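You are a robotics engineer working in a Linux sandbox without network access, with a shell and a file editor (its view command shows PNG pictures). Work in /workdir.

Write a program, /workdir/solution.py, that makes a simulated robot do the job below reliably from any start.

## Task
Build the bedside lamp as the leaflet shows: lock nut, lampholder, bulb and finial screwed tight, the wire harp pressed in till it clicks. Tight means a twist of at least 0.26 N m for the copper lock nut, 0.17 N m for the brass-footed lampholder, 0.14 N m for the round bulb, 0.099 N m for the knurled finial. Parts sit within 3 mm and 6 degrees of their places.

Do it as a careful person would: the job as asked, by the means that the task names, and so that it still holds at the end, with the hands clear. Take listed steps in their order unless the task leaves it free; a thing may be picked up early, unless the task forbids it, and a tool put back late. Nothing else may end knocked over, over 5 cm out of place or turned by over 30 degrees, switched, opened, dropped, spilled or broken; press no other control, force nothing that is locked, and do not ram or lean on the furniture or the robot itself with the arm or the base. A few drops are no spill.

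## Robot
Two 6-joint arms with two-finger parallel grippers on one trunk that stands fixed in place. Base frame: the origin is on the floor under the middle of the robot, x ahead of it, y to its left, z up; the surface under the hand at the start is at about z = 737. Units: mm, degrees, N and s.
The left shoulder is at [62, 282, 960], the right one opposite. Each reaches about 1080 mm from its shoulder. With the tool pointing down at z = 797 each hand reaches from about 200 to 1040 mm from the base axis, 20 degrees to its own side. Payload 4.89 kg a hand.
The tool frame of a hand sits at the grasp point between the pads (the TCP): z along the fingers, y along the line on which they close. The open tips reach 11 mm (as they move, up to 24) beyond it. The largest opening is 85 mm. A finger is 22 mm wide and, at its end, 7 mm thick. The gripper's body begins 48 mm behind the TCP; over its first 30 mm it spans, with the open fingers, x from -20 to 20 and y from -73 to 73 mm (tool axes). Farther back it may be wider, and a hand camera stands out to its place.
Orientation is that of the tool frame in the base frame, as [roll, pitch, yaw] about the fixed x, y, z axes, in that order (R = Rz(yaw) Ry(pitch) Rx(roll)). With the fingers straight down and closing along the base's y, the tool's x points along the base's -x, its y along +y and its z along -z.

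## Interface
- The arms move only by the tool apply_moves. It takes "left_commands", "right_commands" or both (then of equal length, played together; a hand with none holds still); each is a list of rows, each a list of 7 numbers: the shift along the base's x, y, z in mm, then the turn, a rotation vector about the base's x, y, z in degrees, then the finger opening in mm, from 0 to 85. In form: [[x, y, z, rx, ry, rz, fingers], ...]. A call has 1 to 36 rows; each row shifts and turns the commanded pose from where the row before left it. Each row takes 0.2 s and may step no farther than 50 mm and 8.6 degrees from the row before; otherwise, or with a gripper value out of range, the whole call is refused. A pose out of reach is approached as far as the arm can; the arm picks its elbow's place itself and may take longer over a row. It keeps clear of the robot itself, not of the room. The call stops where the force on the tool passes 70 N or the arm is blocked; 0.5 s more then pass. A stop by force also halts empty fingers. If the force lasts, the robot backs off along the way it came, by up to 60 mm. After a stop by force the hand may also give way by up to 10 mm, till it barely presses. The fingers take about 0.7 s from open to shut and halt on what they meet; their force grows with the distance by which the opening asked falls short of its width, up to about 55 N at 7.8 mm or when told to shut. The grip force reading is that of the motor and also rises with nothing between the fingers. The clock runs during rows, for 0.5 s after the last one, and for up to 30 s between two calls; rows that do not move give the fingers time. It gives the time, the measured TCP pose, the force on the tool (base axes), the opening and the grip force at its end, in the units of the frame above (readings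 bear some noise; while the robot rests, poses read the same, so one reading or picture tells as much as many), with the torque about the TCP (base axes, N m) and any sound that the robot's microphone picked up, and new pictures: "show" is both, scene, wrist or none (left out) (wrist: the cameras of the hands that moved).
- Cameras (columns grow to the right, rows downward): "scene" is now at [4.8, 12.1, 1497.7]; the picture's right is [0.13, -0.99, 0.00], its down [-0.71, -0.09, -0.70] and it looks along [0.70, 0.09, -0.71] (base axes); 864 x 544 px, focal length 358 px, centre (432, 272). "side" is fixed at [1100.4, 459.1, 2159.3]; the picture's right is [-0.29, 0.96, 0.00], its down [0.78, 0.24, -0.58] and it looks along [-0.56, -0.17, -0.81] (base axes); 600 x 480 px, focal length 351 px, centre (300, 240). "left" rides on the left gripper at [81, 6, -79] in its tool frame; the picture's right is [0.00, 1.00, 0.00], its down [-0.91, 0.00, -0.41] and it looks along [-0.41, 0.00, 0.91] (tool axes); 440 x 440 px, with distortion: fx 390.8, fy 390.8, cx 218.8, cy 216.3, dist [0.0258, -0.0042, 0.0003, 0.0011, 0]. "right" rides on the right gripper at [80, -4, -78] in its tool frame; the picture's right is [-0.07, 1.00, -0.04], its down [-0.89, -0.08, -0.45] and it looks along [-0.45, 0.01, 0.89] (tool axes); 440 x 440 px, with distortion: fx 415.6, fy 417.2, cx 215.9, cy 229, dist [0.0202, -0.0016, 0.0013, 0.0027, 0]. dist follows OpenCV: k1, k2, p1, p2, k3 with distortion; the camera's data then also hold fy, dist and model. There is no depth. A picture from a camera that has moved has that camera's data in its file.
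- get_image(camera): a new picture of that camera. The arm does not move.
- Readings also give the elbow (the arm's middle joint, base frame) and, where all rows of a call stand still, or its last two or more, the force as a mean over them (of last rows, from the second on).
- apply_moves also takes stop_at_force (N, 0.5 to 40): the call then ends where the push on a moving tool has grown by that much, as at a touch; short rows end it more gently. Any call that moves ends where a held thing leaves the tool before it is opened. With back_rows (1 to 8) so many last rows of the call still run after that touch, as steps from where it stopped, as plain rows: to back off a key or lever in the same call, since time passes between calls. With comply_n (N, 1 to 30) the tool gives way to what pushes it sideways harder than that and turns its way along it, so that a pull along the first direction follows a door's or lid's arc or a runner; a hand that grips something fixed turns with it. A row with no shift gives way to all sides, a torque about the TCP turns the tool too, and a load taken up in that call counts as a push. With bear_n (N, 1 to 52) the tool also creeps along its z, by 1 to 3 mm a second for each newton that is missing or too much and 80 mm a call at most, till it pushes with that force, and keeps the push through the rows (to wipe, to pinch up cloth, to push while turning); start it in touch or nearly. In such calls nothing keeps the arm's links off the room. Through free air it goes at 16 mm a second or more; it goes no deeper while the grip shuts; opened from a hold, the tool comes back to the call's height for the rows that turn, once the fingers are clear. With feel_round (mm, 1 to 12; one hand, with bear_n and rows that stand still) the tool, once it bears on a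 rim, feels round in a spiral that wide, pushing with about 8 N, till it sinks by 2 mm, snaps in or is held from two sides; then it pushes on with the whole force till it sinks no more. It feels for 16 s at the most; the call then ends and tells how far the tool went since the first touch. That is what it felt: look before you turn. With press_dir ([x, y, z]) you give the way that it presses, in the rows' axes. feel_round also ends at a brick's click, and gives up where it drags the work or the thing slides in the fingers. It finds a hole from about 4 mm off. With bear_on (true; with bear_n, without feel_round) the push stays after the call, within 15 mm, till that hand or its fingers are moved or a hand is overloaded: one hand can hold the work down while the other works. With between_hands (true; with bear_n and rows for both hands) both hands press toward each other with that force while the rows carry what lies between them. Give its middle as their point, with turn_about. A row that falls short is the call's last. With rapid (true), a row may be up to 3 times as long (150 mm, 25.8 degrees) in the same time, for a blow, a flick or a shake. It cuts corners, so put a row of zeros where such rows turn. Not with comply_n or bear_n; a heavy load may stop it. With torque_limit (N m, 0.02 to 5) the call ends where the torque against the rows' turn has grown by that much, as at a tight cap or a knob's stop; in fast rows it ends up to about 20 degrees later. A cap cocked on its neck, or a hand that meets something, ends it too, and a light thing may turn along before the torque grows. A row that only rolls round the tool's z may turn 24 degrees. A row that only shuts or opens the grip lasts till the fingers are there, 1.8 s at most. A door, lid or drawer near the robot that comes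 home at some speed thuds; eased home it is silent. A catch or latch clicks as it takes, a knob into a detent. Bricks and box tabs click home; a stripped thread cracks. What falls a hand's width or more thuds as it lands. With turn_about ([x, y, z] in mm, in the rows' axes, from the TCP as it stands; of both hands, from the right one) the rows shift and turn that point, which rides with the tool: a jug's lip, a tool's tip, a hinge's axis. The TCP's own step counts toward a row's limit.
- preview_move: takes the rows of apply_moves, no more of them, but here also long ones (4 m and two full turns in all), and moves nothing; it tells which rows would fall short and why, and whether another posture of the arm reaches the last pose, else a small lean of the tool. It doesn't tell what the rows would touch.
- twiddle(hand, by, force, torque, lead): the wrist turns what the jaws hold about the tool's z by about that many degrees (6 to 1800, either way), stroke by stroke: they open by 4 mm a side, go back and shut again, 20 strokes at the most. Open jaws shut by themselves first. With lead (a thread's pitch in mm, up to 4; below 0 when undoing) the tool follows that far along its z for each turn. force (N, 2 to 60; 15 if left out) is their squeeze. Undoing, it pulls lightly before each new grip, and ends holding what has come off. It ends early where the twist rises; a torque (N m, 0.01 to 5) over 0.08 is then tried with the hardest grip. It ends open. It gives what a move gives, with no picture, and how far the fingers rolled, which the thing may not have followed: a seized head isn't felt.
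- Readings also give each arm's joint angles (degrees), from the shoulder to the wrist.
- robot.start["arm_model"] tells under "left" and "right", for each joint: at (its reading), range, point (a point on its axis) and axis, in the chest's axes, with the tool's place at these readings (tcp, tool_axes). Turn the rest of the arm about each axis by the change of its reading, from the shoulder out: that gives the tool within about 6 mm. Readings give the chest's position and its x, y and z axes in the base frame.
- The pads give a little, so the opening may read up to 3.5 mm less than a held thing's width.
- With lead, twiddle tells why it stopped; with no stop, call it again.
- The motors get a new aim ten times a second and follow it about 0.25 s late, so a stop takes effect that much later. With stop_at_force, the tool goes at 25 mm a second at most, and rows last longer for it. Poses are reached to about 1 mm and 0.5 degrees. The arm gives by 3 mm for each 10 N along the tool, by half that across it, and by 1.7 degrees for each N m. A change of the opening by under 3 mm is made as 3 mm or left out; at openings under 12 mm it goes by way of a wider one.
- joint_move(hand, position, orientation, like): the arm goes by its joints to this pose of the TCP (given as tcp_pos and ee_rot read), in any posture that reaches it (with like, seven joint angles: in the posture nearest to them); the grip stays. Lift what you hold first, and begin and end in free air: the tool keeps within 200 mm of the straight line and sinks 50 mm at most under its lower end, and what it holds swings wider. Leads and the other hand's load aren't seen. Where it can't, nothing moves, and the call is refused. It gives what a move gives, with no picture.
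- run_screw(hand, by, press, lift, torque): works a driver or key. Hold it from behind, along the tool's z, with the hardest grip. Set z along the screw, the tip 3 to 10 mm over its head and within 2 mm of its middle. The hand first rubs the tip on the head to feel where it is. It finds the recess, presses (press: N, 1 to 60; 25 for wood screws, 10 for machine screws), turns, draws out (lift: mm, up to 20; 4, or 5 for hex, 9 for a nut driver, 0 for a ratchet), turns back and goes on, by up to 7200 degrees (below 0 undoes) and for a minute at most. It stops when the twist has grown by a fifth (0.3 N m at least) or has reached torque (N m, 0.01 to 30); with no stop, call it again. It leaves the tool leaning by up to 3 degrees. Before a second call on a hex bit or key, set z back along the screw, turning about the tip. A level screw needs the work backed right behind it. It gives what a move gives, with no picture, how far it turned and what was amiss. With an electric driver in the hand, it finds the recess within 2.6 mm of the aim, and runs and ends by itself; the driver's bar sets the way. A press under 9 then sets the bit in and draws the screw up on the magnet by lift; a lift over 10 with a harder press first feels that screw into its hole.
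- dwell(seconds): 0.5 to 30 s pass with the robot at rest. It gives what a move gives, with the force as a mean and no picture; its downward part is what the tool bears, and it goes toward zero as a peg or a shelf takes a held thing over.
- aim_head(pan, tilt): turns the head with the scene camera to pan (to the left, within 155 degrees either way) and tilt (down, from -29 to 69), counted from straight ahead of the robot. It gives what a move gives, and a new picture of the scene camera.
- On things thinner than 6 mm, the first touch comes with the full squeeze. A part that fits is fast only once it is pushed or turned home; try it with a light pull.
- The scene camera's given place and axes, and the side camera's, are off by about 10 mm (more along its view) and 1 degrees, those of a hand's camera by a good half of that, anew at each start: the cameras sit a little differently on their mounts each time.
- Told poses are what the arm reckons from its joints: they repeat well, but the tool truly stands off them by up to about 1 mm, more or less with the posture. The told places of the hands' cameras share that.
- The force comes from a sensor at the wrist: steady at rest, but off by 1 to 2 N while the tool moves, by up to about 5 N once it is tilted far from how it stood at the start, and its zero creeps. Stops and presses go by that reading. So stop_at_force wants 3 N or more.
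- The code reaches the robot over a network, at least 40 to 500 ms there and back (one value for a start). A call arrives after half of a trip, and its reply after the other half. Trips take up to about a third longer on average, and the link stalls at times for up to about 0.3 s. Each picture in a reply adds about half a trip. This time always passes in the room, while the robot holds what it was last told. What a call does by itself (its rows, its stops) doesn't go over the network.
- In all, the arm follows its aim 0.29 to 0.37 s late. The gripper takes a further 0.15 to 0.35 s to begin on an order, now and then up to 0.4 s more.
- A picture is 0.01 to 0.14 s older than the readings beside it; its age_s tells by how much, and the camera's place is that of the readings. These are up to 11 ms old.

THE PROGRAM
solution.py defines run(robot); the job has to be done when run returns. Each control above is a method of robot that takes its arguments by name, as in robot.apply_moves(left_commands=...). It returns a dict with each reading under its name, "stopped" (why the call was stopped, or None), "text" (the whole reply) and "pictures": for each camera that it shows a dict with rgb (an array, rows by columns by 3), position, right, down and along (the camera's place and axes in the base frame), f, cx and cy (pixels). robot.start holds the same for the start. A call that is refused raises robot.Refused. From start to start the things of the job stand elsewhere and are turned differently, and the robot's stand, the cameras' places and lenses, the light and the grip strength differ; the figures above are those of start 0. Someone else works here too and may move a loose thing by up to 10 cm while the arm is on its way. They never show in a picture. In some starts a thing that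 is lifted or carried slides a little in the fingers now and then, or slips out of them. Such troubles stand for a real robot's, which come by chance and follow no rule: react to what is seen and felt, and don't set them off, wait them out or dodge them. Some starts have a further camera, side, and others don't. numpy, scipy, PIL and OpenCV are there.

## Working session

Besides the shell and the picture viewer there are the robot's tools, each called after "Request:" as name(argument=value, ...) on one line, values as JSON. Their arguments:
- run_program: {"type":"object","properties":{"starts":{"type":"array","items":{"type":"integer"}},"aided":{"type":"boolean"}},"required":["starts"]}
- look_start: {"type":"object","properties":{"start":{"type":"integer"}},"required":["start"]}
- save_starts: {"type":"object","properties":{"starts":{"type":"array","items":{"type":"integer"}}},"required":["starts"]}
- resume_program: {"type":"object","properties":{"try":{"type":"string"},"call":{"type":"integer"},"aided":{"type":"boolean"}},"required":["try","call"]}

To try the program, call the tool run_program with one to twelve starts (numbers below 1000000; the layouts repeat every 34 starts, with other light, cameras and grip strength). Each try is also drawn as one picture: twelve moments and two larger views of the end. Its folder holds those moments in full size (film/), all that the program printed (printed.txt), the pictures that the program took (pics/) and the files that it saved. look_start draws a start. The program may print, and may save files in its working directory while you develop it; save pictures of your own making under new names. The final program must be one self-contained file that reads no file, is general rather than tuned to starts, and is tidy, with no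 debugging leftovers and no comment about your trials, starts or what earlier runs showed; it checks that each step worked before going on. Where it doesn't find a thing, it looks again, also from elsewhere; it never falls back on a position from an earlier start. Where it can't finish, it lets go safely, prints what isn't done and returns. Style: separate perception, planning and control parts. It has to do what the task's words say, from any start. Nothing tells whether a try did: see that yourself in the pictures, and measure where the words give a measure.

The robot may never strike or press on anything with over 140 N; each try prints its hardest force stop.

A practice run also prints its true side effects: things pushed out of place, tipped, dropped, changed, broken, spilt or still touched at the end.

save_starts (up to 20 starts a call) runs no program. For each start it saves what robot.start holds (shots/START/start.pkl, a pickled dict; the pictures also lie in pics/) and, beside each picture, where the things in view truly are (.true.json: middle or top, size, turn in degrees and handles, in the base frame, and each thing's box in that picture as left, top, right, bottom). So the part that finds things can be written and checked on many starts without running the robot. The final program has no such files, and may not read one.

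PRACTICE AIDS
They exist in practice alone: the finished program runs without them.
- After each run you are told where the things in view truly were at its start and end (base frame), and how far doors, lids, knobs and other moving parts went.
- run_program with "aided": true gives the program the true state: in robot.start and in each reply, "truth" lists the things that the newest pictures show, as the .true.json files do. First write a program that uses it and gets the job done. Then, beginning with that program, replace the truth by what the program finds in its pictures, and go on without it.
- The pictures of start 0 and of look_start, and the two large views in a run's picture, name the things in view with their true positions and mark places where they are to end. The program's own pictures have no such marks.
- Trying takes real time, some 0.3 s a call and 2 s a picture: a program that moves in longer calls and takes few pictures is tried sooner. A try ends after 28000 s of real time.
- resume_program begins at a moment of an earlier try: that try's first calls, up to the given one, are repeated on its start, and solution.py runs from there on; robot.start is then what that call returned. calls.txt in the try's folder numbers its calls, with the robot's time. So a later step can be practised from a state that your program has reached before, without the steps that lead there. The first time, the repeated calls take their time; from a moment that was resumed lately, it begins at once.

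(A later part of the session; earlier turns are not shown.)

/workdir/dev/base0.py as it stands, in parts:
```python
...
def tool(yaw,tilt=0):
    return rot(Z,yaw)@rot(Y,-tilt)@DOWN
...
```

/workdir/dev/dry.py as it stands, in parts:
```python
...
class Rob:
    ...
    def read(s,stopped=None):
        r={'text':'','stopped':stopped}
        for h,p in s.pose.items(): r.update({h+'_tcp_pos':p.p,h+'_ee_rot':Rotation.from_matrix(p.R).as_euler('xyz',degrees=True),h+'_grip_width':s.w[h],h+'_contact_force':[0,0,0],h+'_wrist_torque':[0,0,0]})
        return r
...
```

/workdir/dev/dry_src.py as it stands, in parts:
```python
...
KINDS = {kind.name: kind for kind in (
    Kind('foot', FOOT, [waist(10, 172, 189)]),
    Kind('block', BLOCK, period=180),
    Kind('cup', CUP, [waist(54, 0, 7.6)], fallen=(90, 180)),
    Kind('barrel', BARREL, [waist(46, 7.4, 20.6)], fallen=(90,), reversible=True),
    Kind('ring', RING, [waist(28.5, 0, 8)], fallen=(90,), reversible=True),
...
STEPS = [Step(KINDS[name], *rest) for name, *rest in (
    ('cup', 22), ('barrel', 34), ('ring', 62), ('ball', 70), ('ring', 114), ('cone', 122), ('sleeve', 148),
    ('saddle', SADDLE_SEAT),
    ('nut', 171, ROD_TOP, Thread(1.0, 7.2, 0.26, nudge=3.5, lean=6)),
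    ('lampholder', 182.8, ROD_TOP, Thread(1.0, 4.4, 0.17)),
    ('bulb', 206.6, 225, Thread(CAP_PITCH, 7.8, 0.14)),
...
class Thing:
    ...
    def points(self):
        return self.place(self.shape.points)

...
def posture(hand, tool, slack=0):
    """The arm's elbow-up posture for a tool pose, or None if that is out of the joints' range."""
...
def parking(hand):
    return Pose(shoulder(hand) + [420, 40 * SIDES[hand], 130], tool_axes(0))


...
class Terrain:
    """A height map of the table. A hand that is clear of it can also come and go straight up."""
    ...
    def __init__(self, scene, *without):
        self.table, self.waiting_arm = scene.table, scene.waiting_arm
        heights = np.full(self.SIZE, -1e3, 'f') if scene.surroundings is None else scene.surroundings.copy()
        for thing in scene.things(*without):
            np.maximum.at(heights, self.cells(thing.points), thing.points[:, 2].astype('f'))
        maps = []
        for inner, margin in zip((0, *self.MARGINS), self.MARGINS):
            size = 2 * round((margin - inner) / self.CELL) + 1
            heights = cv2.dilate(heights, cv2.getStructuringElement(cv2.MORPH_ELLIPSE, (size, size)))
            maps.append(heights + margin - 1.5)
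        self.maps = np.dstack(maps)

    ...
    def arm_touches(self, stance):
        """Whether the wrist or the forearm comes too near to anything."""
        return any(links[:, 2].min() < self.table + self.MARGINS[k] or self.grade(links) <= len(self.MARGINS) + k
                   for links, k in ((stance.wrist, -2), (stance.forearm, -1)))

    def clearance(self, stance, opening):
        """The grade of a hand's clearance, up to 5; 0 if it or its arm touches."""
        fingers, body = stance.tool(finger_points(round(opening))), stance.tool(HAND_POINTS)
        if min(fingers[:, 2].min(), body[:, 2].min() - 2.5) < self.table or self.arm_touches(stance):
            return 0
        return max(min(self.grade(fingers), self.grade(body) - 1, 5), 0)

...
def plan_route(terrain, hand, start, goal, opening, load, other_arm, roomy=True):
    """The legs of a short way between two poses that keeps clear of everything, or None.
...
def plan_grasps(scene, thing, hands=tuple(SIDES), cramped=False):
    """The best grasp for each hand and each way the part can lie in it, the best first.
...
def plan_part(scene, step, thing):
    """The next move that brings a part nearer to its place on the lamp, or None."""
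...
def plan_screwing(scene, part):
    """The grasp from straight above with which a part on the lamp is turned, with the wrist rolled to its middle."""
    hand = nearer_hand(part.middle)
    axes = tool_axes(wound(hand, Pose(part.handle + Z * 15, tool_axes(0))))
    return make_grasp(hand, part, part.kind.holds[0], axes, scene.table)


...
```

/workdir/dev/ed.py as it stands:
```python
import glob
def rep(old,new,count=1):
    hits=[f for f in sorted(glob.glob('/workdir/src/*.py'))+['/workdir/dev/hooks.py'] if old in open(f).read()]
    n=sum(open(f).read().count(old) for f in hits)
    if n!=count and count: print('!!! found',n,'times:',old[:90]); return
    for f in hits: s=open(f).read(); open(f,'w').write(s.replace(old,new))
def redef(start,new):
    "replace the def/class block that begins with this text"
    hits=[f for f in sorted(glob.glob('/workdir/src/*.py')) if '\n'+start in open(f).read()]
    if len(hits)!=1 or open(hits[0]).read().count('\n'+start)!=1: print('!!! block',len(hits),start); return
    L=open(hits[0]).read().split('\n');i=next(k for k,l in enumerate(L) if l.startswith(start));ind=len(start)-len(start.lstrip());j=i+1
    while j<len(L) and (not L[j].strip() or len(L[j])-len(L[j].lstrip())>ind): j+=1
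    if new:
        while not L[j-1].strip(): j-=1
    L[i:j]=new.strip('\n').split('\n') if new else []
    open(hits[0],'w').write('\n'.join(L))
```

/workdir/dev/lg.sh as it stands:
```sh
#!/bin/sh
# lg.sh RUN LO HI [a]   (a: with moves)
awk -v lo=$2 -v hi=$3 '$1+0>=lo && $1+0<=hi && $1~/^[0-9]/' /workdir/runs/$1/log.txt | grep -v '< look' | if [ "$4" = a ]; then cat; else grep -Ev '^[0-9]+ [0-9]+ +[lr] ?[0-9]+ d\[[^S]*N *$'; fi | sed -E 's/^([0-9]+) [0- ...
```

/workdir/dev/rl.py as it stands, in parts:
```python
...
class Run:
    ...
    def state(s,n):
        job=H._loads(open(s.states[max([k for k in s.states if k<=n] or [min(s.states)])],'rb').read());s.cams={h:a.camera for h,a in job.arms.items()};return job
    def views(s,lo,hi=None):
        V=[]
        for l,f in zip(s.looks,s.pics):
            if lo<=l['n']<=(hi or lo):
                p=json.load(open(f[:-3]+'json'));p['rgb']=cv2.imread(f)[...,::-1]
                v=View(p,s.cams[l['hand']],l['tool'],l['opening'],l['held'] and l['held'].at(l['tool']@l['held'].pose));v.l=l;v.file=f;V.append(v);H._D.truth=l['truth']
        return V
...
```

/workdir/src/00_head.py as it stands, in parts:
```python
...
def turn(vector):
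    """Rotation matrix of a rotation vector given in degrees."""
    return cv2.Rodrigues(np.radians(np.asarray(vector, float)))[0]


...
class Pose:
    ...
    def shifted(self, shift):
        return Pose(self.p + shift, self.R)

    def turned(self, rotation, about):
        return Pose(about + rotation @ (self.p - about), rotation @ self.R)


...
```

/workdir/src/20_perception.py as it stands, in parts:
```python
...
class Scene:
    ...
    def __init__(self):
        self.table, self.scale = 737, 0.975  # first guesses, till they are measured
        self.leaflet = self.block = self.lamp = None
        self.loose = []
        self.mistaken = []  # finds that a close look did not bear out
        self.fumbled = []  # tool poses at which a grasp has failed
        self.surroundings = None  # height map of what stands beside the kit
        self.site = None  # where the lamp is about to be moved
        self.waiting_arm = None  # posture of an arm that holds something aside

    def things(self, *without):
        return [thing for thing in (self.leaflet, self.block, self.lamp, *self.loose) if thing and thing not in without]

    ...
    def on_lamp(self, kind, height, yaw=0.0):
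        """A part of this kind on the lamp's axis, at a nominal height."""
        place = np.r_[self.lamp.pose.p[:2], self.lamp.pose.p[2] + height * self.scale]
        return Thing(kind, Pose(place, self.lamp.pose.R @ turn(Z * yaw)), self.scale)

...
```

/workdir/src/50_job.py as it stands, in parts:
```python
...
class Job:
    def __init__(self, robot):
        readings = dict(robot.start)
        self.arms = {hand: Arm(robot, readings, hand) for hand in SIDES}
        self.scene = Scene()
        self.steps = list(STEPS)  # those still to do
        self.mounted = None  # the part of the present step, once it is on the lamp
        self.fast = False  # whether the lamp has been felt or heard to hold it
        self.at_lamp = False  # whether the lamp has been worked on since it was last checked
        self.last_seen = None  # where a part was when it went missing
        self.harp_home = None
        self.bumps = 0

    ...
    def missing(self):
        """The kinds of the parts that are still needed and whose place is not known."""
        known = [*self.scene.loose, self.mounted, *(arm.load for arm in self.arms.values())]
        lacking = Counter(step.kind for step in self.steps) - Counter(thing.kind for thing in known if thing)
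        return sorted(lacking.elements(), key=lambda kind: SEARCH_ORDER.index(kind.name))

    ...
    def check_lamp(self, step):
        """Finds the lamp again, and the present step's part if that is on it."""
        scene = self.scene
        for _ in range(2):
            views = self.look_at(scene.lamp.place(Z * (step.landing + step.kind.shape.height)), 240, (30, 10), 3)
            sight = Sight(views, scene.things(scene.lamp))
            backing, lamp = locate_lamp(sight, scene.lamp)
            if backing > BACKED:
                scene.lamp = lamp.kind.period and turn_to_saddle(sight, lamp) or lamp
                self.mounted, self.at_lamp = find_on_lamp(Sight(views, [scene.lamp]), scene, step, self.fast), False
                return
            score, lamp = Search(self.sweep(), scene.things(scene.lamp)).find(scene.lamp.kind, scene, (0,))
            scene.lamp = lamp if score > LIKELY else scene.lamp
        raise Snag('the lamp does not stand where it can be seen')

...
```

Request:
run_program(starts=[59,65,66,67,68,69,70,71,72], aided=true)

```text
start 59: the program ran to its end; ended at 2277 s after 1021 calls; force stops 0; side effects: none; picture: runs/029_start59/film.png
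truly, at the start (base frame, mm): round lamp foot middle [790.0, 100.0, 827.0], turned 113.0 degrees; brass foot cup middle [809.0, -10.0, 744.0], turned -178.0 degrees; maple barrel middle [681.0, 387.0, 752.0], turned 168.0 degrees; brass ring middle [621.0, 252.0, 742.0], turned -158.0 degrees; glazed ball middle [718.0, 285.0, 759.0], turned -108.0 degrees; brass ring middle [943.0, 138.0, 742.0], turned 168.0 degrees; walnut cone middle [670.0, -61.0, 751.0], turned 72.0 degrees; black neck sleeve middle [619.0, 327.0, 745.0], turned 10.0 degrees; harp saddle middle [691.0, -189.0, 746.0], turned 83.0 degrees; linen shade middle [884.0, 331.0, 783.0], turned 100.0 degrees; copper lock nut middle [649.0, 173.0, 743.0], turned -45.0 degrees; brass-footed lampholder middle [654.0, -3.0, 753.0], turned 2.0 degrees; round bulb middle [833.0, -164.0, 755.0], turned -99.0 degrees; wire harp middle [887.0, -73.0, 806.0], turned -90.0 degrees; knurled finial middle [859.0, -220.0, 746.0], turned 118.0 degrees; lantern pane middle [631.0, 540.0, 801.0], turned -90.0 degrees
truly, at the end (base frame, mm): round lamp foot middle [738.0, 120.0, 827.0], turned 106.0 degrees; brass foot cup middle [739.0, 120.0, 765.0], turned 140.0 degrees; maple barrel middle [739.0, 121.0, 783.0], turned -95.0 degrees; glazed ball middle [738.0, 120.0, 825.0], turned -25.0 degrees; walnut cone middle [739.0, 120.0, 865.0], turned 124.0 degrees; harp saddle middle [739.0, 120.0, 898.0], turned -158.0 degrees; linen shade middle [884.0, 331.0, 783.0], turned 100.0 degrees; brass-footed lampholder middle [738.0, 120.0, 929.0], turned 138.0 degrees; round bulb middle [738.0, 120.0, 965.0], turned -51.0 degrees; wire harp middle [653.0, -182.0, 744.0], turned -113.0 degrees; knurled finial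 middle [859.0, -220.0, 746.0], turned 118.0 degrees; lantern pane middle [631.0, 540.0, 801.0], turned -90.0 degrees; copper roof middle [507.0, 542.0, 768.0], turned -51.0 degrees; lantern pane middle [678.0, 540.0, 801.0], turned -90.0 degrees; lantern pane middle [714.0, 540.0, 801.0], turned -90.0 degrees; roof ball middle [601.0, 648.0, 752.0], turned 103.0 degrees
Snag: stopped in row 7 (left hand): the held thing left the tool; the commanded pose is now the measured one.
The nut is tight at 0.42 N m.
The lampholder is tight at 0.54 N m.
The bulb is tight at 0.52 N m.
Snag: test drop.
Snag: stopped in row 7 (right hand): the held thing left the tool; the commanded pose is now the measured one.
Snag: the fingers did not close on the harp.
Snag: the harp is not where it was.
Snag: the fingers did not close on the harp.
Snag: the harp is not where it was.
Snag: the fingers did not close on the harp.
Snag: the harp is not where it was.
Snag: the harp did not click.
Not done: harp, shade, finial.
calls 1021 clock 2276 cpu 373

start 65: the program ran to its end; ended at 1885 s after 794 calls; force stops 0; side effects: none; picture: runs/029_start65/film.png
truly, at the start (base frame, mm): round lamp foot middle [803.0, 206.0, 840.0], turned -78.0 degrees; brass foot cup middle [667.0, 283.0, 750.0], turned 154.0 degrees; maple barrel middle [992.0, 71.0, 758.0], turned -97.0 degrees; brass ring middle [931.0, 179.0, 748.0], turned -38.0 degrees; glazed ball middle [806.0, 62.0, 766.0], turned -4.0 degrees; brass ring middle [710.0, 94.0, 748.0], turned -40.0 degrees; walnut cone middle [670.0, 443.0, 757.0], turned 114.0 degrees; black neck sleeve middle [837.0, -2.0, 751.0], turned 28.0 degrees; harp saddle middle [685.0, 20.0, 752.0], turned -62.0 degrees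; linen shade middle [837.0, 420.0, 792.0], turned 36.0 degrees; copper lock nut middle [710.0, 191.0, 749.0], turned 178.0 degrees; brass-footed lampholder middle [590.0, 399.0, 760.0], turned 57.0 degrees; round bulb middle [658.0, 134.0, 761.0], turned -34.0 degrees; wire harp middle [898.0, 63.0, 816.0], turned -84.0 degrees; knurled finial middle [766.0, -34.0, 752.0], turned -56.0 degrees; lantern pane middle [574.0, 641.0, 806.0], turned -84.0 degrees
truly, at the end (base frame, mm): round lamp foot middle [697.0, 277.0, 840.0], turned -82.0 degrees; brass foot cup middle [696.0, 277.0, 772.0], turned 166.0 degrees; maple barrel middle [697.0, 276.0, 792.0], turned -41.0 degrees; glazed ball middle [697.0, 277.0, 837.0], turned -144.0 degrees; walnut cone middle [697.0, 276.0, 881.0], turned 124.0 degrees; black neck sleeve middle [697.0, 277.0, 901.0], turned 36.0 degrees; harp saddle middle [698.0, 277.0, 916.0], turned -5.0 degrees; linen shade middle [698.0, 277.0, 997.0], turned -97.0 degrees; brass-footed lampholder middle [697.0, 277.0, 950.0], turned 131.0 degrees; round bulb middle [697.0, 277.0, 989.0], turned 112.0 degrees; wire harp middle [698.0, 277.0, 979.0], turned 174.0 degrees; knurled finial middle [698.0, 277.0, 1054.0], turned 82.0 degrees; lantern pane middle [574.0, 641.0, 806.0], turned -84.0 degrees; lantern pane middle [621.0, 646.0, 806.0], turned -84.0 degrees; copper roof middle [449.0, 633.0, 775.0], turned -55.0 degrees; lantern pane middle [662.0, 651.0, 806.0], turned -84.0 degrees
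The nut is tight at 0.49 N m.
The lampholder is tight at 0.53 N m.
The bulb is tight at 0.52 N m.
The finial is tight at 0.26 N m.
The lamp is built.
calls 794 clock 1885 cpu 178

start 66: the program ran to its end; ended at 1816 s after 851 calls; force stops 0; side effects: none; picture: runs/029_start66/film.png
truly, at the start (base frame, mm): round lamp foot middle [889.0, 80.0, 841.0], turned -126.0 degrees; brass foot cup middle [695.0, -30.0, 755.0], turned 29.0 degrees; maple barrel middle [707.0, 283.0, 763.0], turned 97.0 degrees; brass ring middle [727.0, 203.0, 754.0], turned -57.0 degrees; glazed ball middle [660.0, 84.0, 771.0], turned -74.0 degrees; brass ring middle [760.0, 110.0, 754.0], turned -107.0 degrees; walnut cone middle [688.0, -159.0, 762.0], turned 177.0 degrees; black neck sleeve middle [699.0, 377.0, 756.0], turned 149.0 degrees; harp saddle middle [945.0, -82.0, 757.0], turned -84.0 degrees; linen shade middle [863.0, 298.0, 796.0], turned 148.0 degrees; copper lock nut middle [617.0, -167.0, 754.0], turned 101.0 degrees; brass-footed lampholder middle [658.0, 165.0, 765.0], turned -105.0 degrees; round bulb middle [801.0, -216.0, 766.0], turned 38.0 degrees; wire harp middle [887.0, -100.0, 818.0], turned -92.0 degrees; knurled finial middle [806.0, -28.0, 757.0], turned -158.0 degrees; lantern pane middle [645.0, 520.0, 817.0], turned -92.0 degrees
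truly, at the end (base frame, mm): round lamp foot middle [703.0, 21.0, 841.0], turned 75.0 degrees; brass foot cup middle [703.0, 21.0, 777.0], turned -119.0 degrees; maple barrel middle [703.0, 21.0, 796.0], turned 133.0 degrees; brass ring middle [703.0, 21.0, 813.0], turned -67.0 degrees; glazed ball middle [703.0, 21.0, 838.0], turned 110.0 degrees; brass ring middle [704.0, 22.0, 863.0], turned 61.0 degrees; walnut cone middle [703.0, 22.0, 879.0], turned 33.0 degrees; harp saddle middle [703.0, 21.0, 912.0], turned 49.0 degrees; linen shade middle [703.0, 21.0, 989.0], turned 76.0 degrees; copper lock nut middle [703.0, 21.0, 918.0], turned 118.0 degrees; brass-footed lampholder middle [703.0, 21.0, 945.0], turned 107.0 degrees; round bulb middle [703.0, 21.0, 981.0], turned -111.0 degrees; wire harp middle [703.0, 21.0, 972.0], turned -131.0 degrees; knurled finial middle [703.0, 21.0, 1043.0], turned 88.0 degrees; lantern pane middle [645.0, 520.0, 817.0], turned -92.0 degrees; copper roof middle [527.0, 522.0, 781.0], turned -60.0 degrees
Snag: stopped in row 6 (right hand): the held thing left the tool; the commanded pose is now the measured one.
The nut is tight at 0.33 N m.
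The lampholder is tight at 0.31 N m.
The bulb is tight at 0.32 N m.
The finial is tight at 0.26 N m.
The lamp is built.
calls 851 clock 1815 cpu 181

start 67: the program ran to its end; ended at 1652 s after 810 calls; force stops 1, the hardest at 96 N; side effects: none; picture: runs/029_start67/film.png
truly, at the start (base frame, mm): round lamp foot middle [846.0, 73.0, 820.0], turned -92.0 degrees; brass foot cup middle [729.0, -31.0, 738.0], turned 82.0 degrees; maple barrel middle [682.0, 56.0, 745.0], turned 84.0 degrees; brass ring middle [687.0, -108.0, 736.0], turned 92.0 degrees; glazed ball middle [767.0, 237.0, 753.0], turned -158.0 degrees; brass ring middle [955.0, -116.0, 736.0], turned 34.0 degrees; walnut cone middle [830.0, -159.0, 745.0], turned -156.0 degrees; black neck sleeve middle [718.0, 246.0, 739.0], turned 179.0 degrees; harp saddle middle [894.0, -271.0, 740.0], turned -14.0 degrees; linen shade middle [906.0, 270.0, 777.0], turned 166.0 degrees; copper lock nut middle [645.0, -234.0, 737.0], turned 43.0 degrees; brass-footed lampholder middle [681.0, 177.0, 747.0], turned -176.0 degrees; round bulb middle [933.0, 34.0, 749.0], turned 154.0 degrees; wire harp middle [906.0, -136.0, 799.0], turned -93.0 degrees; knurled finial middle [907.0, -47.0, 740.0], turned 24.0 degrees; lantern pane middle [729.0, 487.0, 795.0], turned -93.0 degrees
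truly, at the end (base frame, mm): round lamp foot middle [713.0, 36.0, 820.0], turned -122.0 degrees; brass foot cup middle [714.0, 36.0, 758.0], turned 17.0 degrees; maple barrel middle [713.0, 35.0, 777.0], turned -18.0 degrees; brass ring middle [714.0, 36.0, 794.0], turned 71.0 degrees; glazed ball middle [713.0, 36.0, 818.0], turned -158.0 degrees; brass ring middle [713.0, 37.0, 842.0], turned 19.0 degrees; walnut cone middle [713.0, 35.0, 857.0], turned 178.0 degrees; harp saddle middle [712.0, 36.0, 890.0], turned -3.0 degrees; linen shade middle [713.0, 36.0, 964.0], turned 85.0 degrees; brass-footed lampholder middle [713.0, 36.0, 921.0], turned 61.0 degrees; round bulb middle [713.0, 36.0, 956.0], turned 152.0 degrees; wire harp middle [712.0, 36.0, 948.0], turned -3.0 degrees; knurled finial middle [712.0, 36.0, 1016.0], turned -165.0 degrees; copper roof middle [539.0, 502.0, 764.0], turned -87.0 degrees; lantern pane middle [682.0, 490.0, 795.0], turned -93.0 degrees; lantern pane middle [729.0, 487.0, 795.0], turned -93.0 degrees
Snag: stopped in row 7 (right hand): the held thing left the tool; the commanded pose is now the measured one.
Snag: the cone is not where it was.
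The nut is tight at 0.48 N m.
The lampholder is tight at 0.41 N m.
Bump: stopped in row 6 (left hand): the force on the tool passed its limit at 96 N (the readings are from after the stop); the commanded pose is now the measured one.
The bulb is tight at 0.48 N m.
The finial is tight at 0.28 N m.
The lamp is built.
calls 810 clock 1652 cpu 232

start 68: the program ran to its end; ended at 1547 s after 726 calls; force stops 0; side effects: none; picture: runs/029_start68/film.png
truly, at the start (base frame, mm): round lamp foot middle [778.0, 100.0, 835.0], turned 86.0 degrees; brass foot cup middle [619.0, -221.0, 743.0], turned 57.0 degrees; maple barrel middle [641.0, 57.0, 752.0], turned -99.0 degrees; brass ring middle [747.0, -101.0, 741.0], turned 122.0 degrees; glazed ball middle [655.0, 266.0, 760.0], turned -64.0 degrees; brass ring middle [660.0, 126.0, 741.0], turned 11.0 degrees; walnut cone middle [665.0, -37.0, 751.0], turned -102.0 degrees; black neck sleeve middle [649.0, 356.0, 744.0], turned -26.0 degrees; harp saddle middle [776.0, -280.0, 746.0], turned -11.0 degrees; linen shade middle [811.0, 295.0, 787.0], turned 29.0 degrees; copper lock nut middle [905.0, 64.0, 742.0], turned 171.0 degrees; brass-footed lampholder middle [694.0, -239.0, 753.0], turned 137.0 degrees; round bulb middle [806.0, -111.0, 755.0], turned -120.0 degrees; wire harp middle [872.0, -143.0, 811.0], turned -95.0 degrees; knurled finial middle [810.0, -216.0, 745.0], turned 173.0 degrees; copper roof middle [537.0, 483.0, 771.0], turned -120.0 degrees
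truly, at the end (base frame, mm): round lamp foot middle [737.0, 94.0, 835.0], turned 82.0 degrees; brass foot cup middle [738.0, 94.0, 766.0], turned 83.0 degrees; maple barrel middle [738.0, 94.0, 787.0], turned -72.0 degrees; brass ring middle [737.0, 95.0, 858.0], turned 132.0 degrees; glazed ball middle [737.0, 94.0, 832.0], turned -84.0 degrees; brass ring middle [737.0, 95.0, 805.0], turned 7.0 degrees; walnut cone middle [737.0, 94.0, 876.0], turned -93.0 degrees; black neck sleeve middle [737.0, 95.0, 896.0], turned -47.0 degrees; harp saddle middle [737.0, 94.0, 912.0], turned 23.0 degrees; linen shade middle [738.0, 94.0, 994.0], turned -69.0 degrees; brass-footed lampholder middle [737.0, 94.0, 946.0], turned 67.0 degrees; round bulb middle [737.0, 94.0, 985.0], turned -113.0 degrees; wire harp middle [737.0, 94.0, 976.0], turned -157.0 degrees; knurled finial middle [737.0, 94.0, 1052.0], turned -174.0 degrees; copper roof middle [537.0, 483.0, 771.0], turned -120.0 degrees; lantern pane middle [666.0, 487.0, 801.0], turned -95.0 degrees
The nut is tight at 0.49 N m.
The lampholder is tight at 0.47 N m.
The bulb is tight at 0.49 N m.
The finial is tight at 0.26 N m.
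The lamp is built.
calls 726 clock 1546 cpu 160

start 69: the program ran to its end; ended at 1491 s after 716 calls; force stops 0; side effects: none; picture: runs/029_start69/film.png
truly, at the start (base frame, mm): round lamp foot middle [702.0, 97.0, 827.0], turned 20.0 degrees; brass foot cup middle [957.0, -176.0, 740.0], turned 145.0 degrees; maple barrel middle [639.0, 277.0, 748.0], turned 173.0 degrees; brass ring middle [975.0, -110.0, 738.0], turned 153.0 degrees; glazed ball middle [703.0, 241.0, 756.0], turned 162.0 degrees; brass ring middle [857.0, 26.0, 738.0], turned -90.0 degrees; walnut cone middle [730.0, -259.0, 747.0], turned 8.0 degrees; black neck sleeve middle [637.0, -200.0, 741.0], turned 56.0 degrees; harp saddle middle [800.0, -217.0, 742.0], turned 100.0 degrees; linen shade middle [916.0, 186.0, 781.0], turned 174.0 degrees; copper lock nut middle [866.0, 313.0, 739.0], turned 45.0 degrees; brass-footed lampholder middle [965.0, -1.0, 750.0], turned 136.0 degrees; round bulb middle [837.0, -83.0, 751.0], turned -19.0 degrees; wire harp middle [884.0, -151.0, 804.0], turned -93.0 degrees; knurled finial middle [761.0, -188.0, 742.0], turned 133.0 degrees; orange duster middle [762.0, -489.0, 736.0], its own corners [[618.0, -349.0, 735.0], [620.0, -631.0, 735.0], [908.0, -629.0, 735.0], [905.0, -347.0, 735.0]], 99% lying open
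truly, at the end (base frame, mm): round lamp foot middle [703.0, 97.0, 827.0], turned 12.0 degrees; brass foot cup middle [703.0, 97.0, 762.0], turned -114.0 degrees; maple barrel middle [703.0, 97.0, 781.0], turned -149.0 degrees; glazed ball middle [703.0, 98.0, 824.0], turned -176.0 degrees; walnut cone middle [702.0, 98.0, 867.0], turned -15.0 degrees; black neck sleeve middle [703.0, 97.0, 886.0], turned 61.0 degrees; harp saddle middle [703.0, 97.0, 901.0], turned -160.0 degrees; linen shade middle [703.0, 97.0, 979.0], turned -132.0 degrees; brass-footed lampholder middle [703.0, 97.0, 934.0], turned -104.0 degrees; round bulb middle [703.0, 97.0, 971.0], turned 98.0 degrees; wire harp middle [703.0, 97.0, 962.0], turned -161.0 degrees; knurled finial middle [703.0, 97.0, 1034.0], turned -113.0 degrees; lantern pane middle [657.0, 475.0, 802.0], turned -93.0 degrees; copper roof middle [549.0, 457.0, 765.0], turned -89.0 degrees; lantern pane middle [708.0, 472.0, 802.0], turned -93.0 degrees; lantern pane middle [747.0, 469.0, 802.0], turned -93.0 degrees
The nut is tight at 0.50 N m.
The lampholder is tight at 0.59 N m.
The bulb is tight at 0.52 N m.
The finial is tight at 0.26 N m.
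The lamp is built.
calls 716 clock 1491 cpu 182

start 70: the program ran to its end; ended at 1473 s after 709 calls; force stops 0; side effects: none; picture: runs/029_start70/film.png
truly, at the start (base frame, mm): round lamp foot middle [817.0, 133.0, 836.0], turned -107.0 degrees; brass foot cup middle [734.0, 333.0, 753.0], turned -26.0 degrees; maple barrel middle [780.0, 0.0, 760.0], turned 97.0 degrees; brass ring middle [698.0, 147.0, 751.0], turned 102.0 degrees; glazed ball middle [642.0, 406.0, 768.0], turned 174.0 degrees; brass ring middle [675.0, 69.0, 751.0], turned -105.0 degrees; walnut cone middle [618.0, -74.0, 759.0], turned 149.0 degrees; black neck sleeve middle [751.0, -209.0, 754.0], turned -46.0 degrees; harp saddle middle [911.0, 90.0, 755.0], turned -92.0 degrees; linen shade middle [883.0, 328.0, 792.0], turned 163.0 degrees; copper lock nut middle [685.0, -8.0, 752.0], turned -74.0 degrees; brass-footed lampholder middle [917.0, 188.0, 762.0], turned 102.0 degrees; round bulb middle [803.0, 47.0, 766.0], turned -136.0 degrees; wire harp middle [883.0, -56.0, 814.0], turned -91.0 degrees; knurled finial middle [810.0, -179.0, 754.0], turned 29.0 degrees; lantern pane middle [642.0, 562.0, 806.0], turned -91.0 degrees
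truly, at the end (base frame, mm): round lamp foot middle [716.0, 252.0, 836.0], turned -113.0 degrees; brass foot cup middle [717.0, 252.0, 773.0], turned -47.0 degrees; maple barrel middle [716.0, 252.0, 792.0], turned -103.0 degrees; brass ring middle [716.0, 252.0, 857.0], turned 73.0 degrees; glazed ball middle [717.0, 251.0, 833.0], turned 153.0 degrees; brass ring middle [716.0, 251.0, 808.0], turned -97.0 degrees; walnut cone middle [716.0, 251.0, 873.0], turned 173.0 degrees; harp saddle middle [717.0, 252.0, 905.0], turned 38.0 degrees; linen shade middle [718.0, 251.0, 980.0], turned 128.0 degrees; brass-footed lampholder middle [716.0, 252.0, 937.0], turned 68.0 degrees; round bulb middle [716.0, 252.0, 972.0], turned 138.0 degrees; wire harp middle [717.0, 252.0, 964.0], turned 39.0 degrees; knurled finial middle [717.0, 252.0, 1033.0], turned -148.0 degrees; lantern pane middle [642.0, 562.0, 806.0], turned -91.0 degrees; copper roof middle [501.0, 575.0, 776.0], turned -123.0 degrees; lantern pane middle [686.0, 561.0, 806.0], turned -91.0 degrees
Snag: the ring is not where it was.
The nut is tight at 0.51 N m.
The lampholder is tight at 0.58 N m.
The bulb is tight at 0.66 N m.
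The finial is tight at 0.26 N m.
The lamp is built.
calls 709 clock 1472 cpu 215

start 71: the program ran to its end; ended at 730 s after 339 calls; force stops 0; side effects: none; picture: runs/029_start71/film.png
truly, at the start (base frame, mm): round lamp foot middle [794.0, 122.0, 843.0], turned -176.0 degrees; brass foot cup middle [622.0, -219.0, 754.0], turned -17.0 degrees; maple barrel middle [901.0, -23.0, 762.0], turned 141.0 degrees; brass ring middle [678.0, 194.0, 752.0], turned 137.0 degrees; glazed ball middle [738.0, -36.0, 770.0], turned 165.0 degrees; brass ring middle [645.0, 53.0, 752.0], turned -77.0 degrees; walnut cone middle [604.0, -89.0, 761.0], turned -97.0 degrees; black neck sleeve middle [925.0, -119.0, 755.0], turned 28.0 degrees; harp saddle middle [686.0, -87.0, 756.0], turned 104.0 degrees; linen shade middle [787.0, 322.0, 796.0], turned 7.0 degrees; copper lock nut middle [667.0, 367.0, 753.0], turned -141.0 degrees; brass-footed lampholder middle [930.0, 201.0, 763.0], turned 12.0 degrees; round bulb middle [652.0, -70.0, 765.0], turned -41.0 degrees; wire harp middle [865.0, -94.0, 819.0], turned -92.0 degrees; knurled finial middle [741.0, -158.0, 755.0], turned 7.0 degrees; lantern pane middle [633.0, 526.0, 807.0], turned -92.0 degrees
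truly, at the end (base frame, mm): round lamp foot middle [735.0, 106.0, 843.0], turned -176.0 degrees; brass foot cup middle [736.0, 106.0, 776.0], turned -36.0 degrees; maple barrel middle [735.0, 106.0, 796.0], turned -144.0 degrees; glazed ball middle [735.0, 106.0, 840.0], turned 164.0 degrees; walnut cone middle [735.0, 106.0, 883.0], turned -113.0 degrees; black neck sleeve middle [925.0, -119.0, 755.0], turned 28.0 degrees; harp saddle middle [686.0, -87.0, 756.0], turned 104.0 degrees; linen shade middle [787.0, 322.0, 796.0], turned 7.0 degrees; copper lock nut middle [667.0, 367.0, 753.0], turned -141.0 degrees; brass-footed lampholder middle [930.0, 201.0, 763.0], turned 12.0 degrees; round bulb middle [652.0, -70.0, 765.0], turned -41.0 degrees; wire harp middle [865.0, -94.0, 819.0], turned -92.0 degrees; knurled finial middle [741.0, -158.0, 755.0], turned 7.0 degrees; lantern pane middle [633.0, 526.0, 807.0], turned -92.0 degrees; copper roof middle [498.0, 512.0, 781.0], turned -73.0 degrees; lantern pane middle [678.0, 524.0, 807.0], turned -92.0 degrees
Snag: the right hand has no free way.
Snag: the right hand has no free way.
Snag: the right hand has no free way.
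Snag: the right hand has no free way.
Snag: the right hand has no free way.
Snag: the right hand has no free way.
Snag: the right hand has no free way.
Snag: the right hand has no free way.
Snag: the right hand has no free way.
Not done: sleeve, saddle, nut, lampholder, bulb, harp, shade, finial.
calls 339 clock 730 cpu 187

start 72: the program ran to its end; ended at 1652 s after 798 calls; force stops 0; side effects: none; picture: runs/029_start72/film.png
truly, at the start (base frame, mm): round lamp foot middle [913.0, 104.0, 834.0], turned 41.0 degrees; brass foot cup middle [990.0, -161.0, 749.0], turned -166.0 degrees; maple barrel middle [693.0, 192.0, 757.0], turned -48.0 degrees; brass ring middle [735.0, 280.0, 748.0], turned -10.0 degrees; glazed ball middle [740.0, 81.0, 765.0], turned 130.0 degrees; brass ring middle [735.0, 7.0, 748.0], turned 141.0 degrees; walnut cone middle [679.0, 293.0, 756.0], turned 170.0 degrees; black neck sleeve middle [742.0, 334.0, 750.0], turned -171.0 degrees; harp saddle middle [662.0, 30.0, 751.0], turned -88.0 degrees; linen shade middle [895.0, 289.0, 789.0], turned -85.0 degrees; copper lock nut middle [692.0, -94.0, 749.0], turned -60.0 degrees; brass-footed lampholder middle [836.0, -252.0, 758.0], turned -156.0 degrees; round bulb middle [715.0, -196.0, 760.0], turned -97.0 degrees; wire harp middle [901.0, -89.0, 812.0], turned -94.0 degrees; knurled finial middle [791.0, -176.0, 751.0], turned -55.0 degrees; copper roof middle [563.0, 539.0, 775.0], turned -116.0 degrees
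truly, at the end (base frame, mm): round lamp foot middle [747.0, 165.0, 834.0], turned 37.0 degrees; brass foot cup middle [746.0, 165.0, 770.0], turned 140.0 degrees; maple barrel middle [747.0, 165.0, 789.0], turned -48.0 degrees; glazed ball middle [747.0, 165.0, 831.0], turned 172.0 degrees; walnut cone middle [747.0, 165.0, 871.0], turned 169.0 degrees; harp saddle middle [747.0, 165.0, 904.0], turned 24.0 degrees; linen shade middle [748.0, 165.0, 980.0], turned -132.0 degrees; brass-footed lampholder middle [747.0, 165.0, 936.0], turned -102.0 degrees; round bulb middle [747.0, 165.0, 973.0], turned -14.0 degrees; wire harp middle [747.0, 165.0, 964.0], turned 24.0 degrees; knurled finial middle [747.0, 165.0, 1034.0], turned 148.0 degrees; copper roof middle [563.0, 539.0, 775.0], turned -116.0 degrees; lantern pane middle [683.0, 539.0, 808.0], turned -94.0 degrees; lantern pane middle [731.0, 536.0, 808.0], turned -94.0 degrees; roof ball middle [593.0, 658.0, 758.0], turned 31.0 degrees; lantern pane middle [768.0, 533.0, 808.0], turned -94.0 degrees
Snag: the fingers did not close on the saddle.
Snag: the saddle is not where it was.
The nut is tight at 0.37 N m.
The lampholder is tight at 0.45 N m.
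The bulb is tight at 0.39 N m.
The finial is tight at 0.26 N m.
The lamp is built.
calls 798 clock 1652 cpu 218
```

```bash
cd /workdir; export W=175; n=$(grep -m1 "its limit" runs/029_start67/log.txt | cut -d' ' -f1); dev/lg.sh 029_start67 $((n-9)) $((n+3)) a | tail -16; echo; n=$(grep -m1 "SNAG" runs/029_start71/log.txt | cut -d' ' -f1); dev/lg.sh 029_start71 $((n-3)) $n | head -8;  dev/lg.sh 029_start71 0 400 | grep -c "> take right sleeve"
```

```text
532 l 9 d[0 0 -8 0 0 0] g36.6 stop4 -> [719.1 49.9 981.8] F[0.7 -1.8 0] Tz-0.18 w41.2 35.3N 
532 < enter at [-0.2 -0.1 -5.1]
533 l 9 d[0 0 -7.2 0 0 0] g36.6 stop4 -> [719 49.9 977.5] F[0.1 -1.8 0.3] Tz-0.16 w41.2 35.4N STOP:row 7 (left touch
533 < lower True over 0.4
534 l 1 d[0 0 0 0 0 0] g52.6 -> [719 49.9 977.5] F[0.3 -1.9 -0.8] Tz-0.15 w53.2 0.0N 
535 l 5 d[7.2 16.7 2.7 0 0 0] g52.6 -> [726.4 66.5 980.5] F[0.9 -1.9 -1.4] Tz-0.21 w53.2 0.1N 
536 l 7 d[0 0 45 0 0 0] g52.6 -> [726.3 66.4 1025.6] F[1 -1.9 -1.8] Tz-0.25 w53.2 0.1N 
537 < find_on_lamp 0.67 over seat 7.3 bulb mid[713.4 36.4 963.3] tilt0.0 dir29 ERR[0.4 0.4 0.3] Ttilt0 Tyaw58.0
537 > screw_home 
538 l 1 d[0 0 0 0 0 0] g72.6 -> [726.3 66.4 1025.5] F[1.2 -2 -1.7] Tz-0.28 w73.1 0.1N 
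539 l36 d[-153.3 167.8 127.9 -21.7 -27 -215.7] g72.6 -> [673.8 72.9 986] F[0.1 -0.8 -1.1] Tz-0.09 w76.7 0.0N STOP:row 6 (left force on the tool passed its limi
539 !!SNAG in screw_home stopped in row 6 (left hand): the force on the tool passed its limit at 96 N (the readings are from after the stop); the commanded pose is now the mea
540 l 1 d[0 0 0 0 0 0] g85.0 -> [674.3 72.5 986.5] F[1 -1.6 -1.5] Tz-0.20 w84.8 0.0N 
540 > check_lamp 
541 l36 d[-107.1 10.5 83.9 -6.7 -21.5 -214.6] g85.0 -> [567.2 82.6 1071.2] F[0.7 -0.9 2.6] Tz0.12 w84.8 0.1N 
542 l13 d[76.7 -6.2 48.1 -4.3 9.2 -45.9] g85.0 -> [644 76.8 1118.2] F[-0.1 -0.1 0.9] Tz0.02 w84.8 0.2N 

217 r22 d[0 0 -65.5 0 0 0] g0.0 stop4 -> [729.3 102.7 896.3] F[-1.6 0.5 0.1] Tz-0.10 w40.3 92.0N STOP:row 22 (right touch
217 < lower True over 0.5
220 < find_on_lamp 0.70 over seat 0.4 cone mid[734.9 106.6 883.2] tilt0.1 dir-0 ERR[-0.1 0.6 0.2] Ttilt0 Tyaw-113.0
220 > build =========== sleeve
220 < plan_part right sleeve tool [925 -118.9 775.9] ax[-5.1 18.9 -53.8] yaw-75.0 lean20 cost56 held[9.4 -0 26.5] goal None
220 > take right sleeve tool [925 -118.9 775.9] ax[-5.1 18.9 -53.8] yaw-75.0 lean20 cost56 held[9.4 -0 26.5]
220 !!SNAG in take the right hand has no free way
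220 > build =========== sleeve
9
```

```bash
cd /workdir; grep -n "^class Leg" -A36 src/00_head.py; W=175 dev/lg.sh 029_start67 505 531 | grep -E "plan_part|sight_load" | tail -2;  W=175 dev/lg.sh 029_start67 541 555 | grep -E "find_on|locate_lamp"; cat > dev/t4.py <<'E'
from rl import *
R=Run('029_start67'); job=R.state(539); sc=job.scene
v=R.views(537)[0]; start=v.tool
part=sc.on_lamp(KINDS['bulb'],206.6+7.5); sc.loose=[t for t in sc.loose if t.kind.name!='bulb']
g=plan_screwing(sc,part); goal=g.tool.turned(turn(-Z*110),g.tool.p).shifted(Z*35)
print(g.hand,'start',start.p,start.R.round(2).tolist(),'bulb top',part.points[:,2].max())
legs=plan_route(Terrain(sc),'left',start,parking('left') if g.hand!='left' else goal,72,None,posture('right',parking('right')).spheres)
for l in legs: print(l.end.p,l.end.axis,l.spin,l.plumb)
E
dev/py dev/t4.py
```

```text
116:class Leg:
117-    """A straight move of the tool that turns about the vertical by `spin` on the way."""
118-
119-    def __init__(self, start, end, spin=None):
120-        self.start, self.end = start, end
121-        self.spin = wrap(tool_yaw(end) - tool_yaw(start)) if spin is None else spin
122-        self.lean = turn_vector(turn(-Z * self.spin) @ end.R @ start.R.T)
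123-
124-    def at(self, share):
125-        R = turn(Z * self.spin * share) @ turn(self.lean * share) @ self.start.R
126-        return Pose(self.start.p + share * (self.end.p - self.start.p), R)
127-
128-    def steps(self, shift, angle):
129-        """How many steps of at most this shift and angle the move takes."""
130-        return max(length(self.end.p - self.start.p) / shift, length(self.lean + Z * self.spin) / angle)
131-
132-    @cached_property
133-    def plumb(self):
134-        """Whether it only goes up or down."""
135-        return length((self.end.p - self.start.p)[:2]) < 4 and length(self.lean + Z * self.spin) < 2.5
514 < plan_part left bulb tool [940.1 37.8 767.9] ax[14.1 -4.6 -55.3] yaw162.0 lean82 cost12 held[38.6 -20.7 21.4] goal None
528 < sight_load bulb mid[761.5 39 998.5] tilt0.7 dir-16 ERR[-0.5 0 0.5] Ttilt1 Tyaw59.0
548 < locate_lamp 0.47 moved[0.2 -0.5 -0.5] foot mid[713.2 35.8 835.8] tilt0.0 dir29 ERR[0.2 -0.2 15.8] Ttilt0 Tyaw-120.0
548 < find_on_lamp 0.42 over seat 7.8 bulb mid[713.2 35.9 963.3] tilt0.0 dir0 ERR[0.2 -0.1 0.3] Ttilt0 Tyaw61.0
left start [ 726.3   66.4 1025.6] [[0.48, 0.79, -0.39], [-0.07, -0.41, -0.91], [-0.88, 0.46, -0.14]] bulb top 995.551277795851
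[656.58  72.64 952.24] [-0.39 -0.91 -0.14] 0.0 False
[ 570.  240. 1160.] [ 0.  0. -1.] -242.41105770010898 False
[ 712.73   36.02 1021.78] [ 0.  0. -1.] -130.275148597917 False
```

```bash
cd /workdir; cat > /tmp/e6.py <<'E'
from ed import *
rep("        self.mounted = None  # the part of the present step, once it is on the lamp\n","")
rep("        self.loose = []\n        self.mistaken","        self.mounted = None  # the part of the present step, once it is or may be on the lamp\n        self.loose = []\n        self.mistaken")
rep("known = [*self.scene.loose, self.mounted,","known = [*self.scene.loose, self.scene.mounted,")
s=open('/workdir/src/50_job.py').read().replace('self.mounted','scene.mounted');open('/workdir/src/50_job.py','w').write(s)
rep('''        """Finds the lamp again, and the present step's part if that is on it."""
        scene = self.scene
''','''        """Finds the lamp again, and the present step's part if that is on it; till then room is left for the part."""
        scene = self.scene
        scene.mounted = scene.mounted or scene.on_lamp(step.kind, step.entry)
''')
rep("        for thing in scene.things(*without):\n            np.max","        for thing in filter(None, [*scene.things(*without), scene.mounted]):\n            np.max")
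E
dev/py /tmp/e6.py; grep -n "mounted" dev/hooks.py dev/dry.py | cut -c1-160; grep -n "def _loads" -A10 dev/hooks.py | cut -c1-160; sed -i 's/;s.cams={h:a.camera for h,a in job.arms.items()};return job/;s.cams={h:a.camera for h,a in job.arms.items()};[job.scene.__dict__.setdefault(k,v) for k,v in Scene().__dict__.items()];return job/' dev/rl.py; cat > dev/t5.py <<'E'
from rl import *
R=Run('029_start71'); job=R.state(220); sc=job.scene
th=[t for t in sc.loose if t.kind.name=='sleeve'][0]
G=plan_grasps(sc,th); print([(g.hand,round(g.lean),round(g.cost)) for g in G])
m=plan_part(sc,STEPS[6],th); g=m.grasp; T=Terrain(sc)
for up in (0,45,65,90,125,165,205,245,295,365):
    st=posture('right',g.tool.shifted(Z*up),40); print(up,st.joints.round(0),bool(posture('right',st.tool)),T.clearance(st,g.opening),T.arm_touches(st))
E
dev/py dev/t5.py
```

```text
56:def _loads(b,robot=None):
57-    u=_U(_io.BytesIO(_zl.decompress(b))); u.robot=robot; return u.load()
58-def _wrap(owner,name,before=None,after=None):
59-    f=globals().get(name) if owner is None else getattr(owner,name,None)
60-    if f is None: return
61-    def g(*a,**k):
62-        if before:
63-            m=before(*a,**k)
64-            if m is not None: _log('>',name,m)
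65-        t=_tm.process_time()
66-        try: r=f(*a,**k)
[('right', 20, 56), ('right', 20, 56), ('right', 25, 57), ('right', 25, 57), ('right', 15, 78), ('right', 15, 78)]
0 [   6.   77.   19.   93.   70. -100.] True 1 False
45 [   6.   76.   16.   88.   70. -100.] True 3 False
65 [   6.   76.   13.   85.   70. -100.] False 3 False
90 [   6.   77.    6.   80.   70. -100.] False 4 False
125 [   6.   78.    0.   74.   70. -100.] False 5 False
165 [   6.   75.    0.   72.   70. -100.] False 5 False
205 [   6.   72.    0.   69.   70. -100.] False 5 False
245 [   6.   70.    0.   66.   70. -100.] False 5 False
295 [   6.   67.    0.   63.   70. -100.] False 5 False
365 [   6.   63.    0.   59.   70. -100.] False 5 False
```

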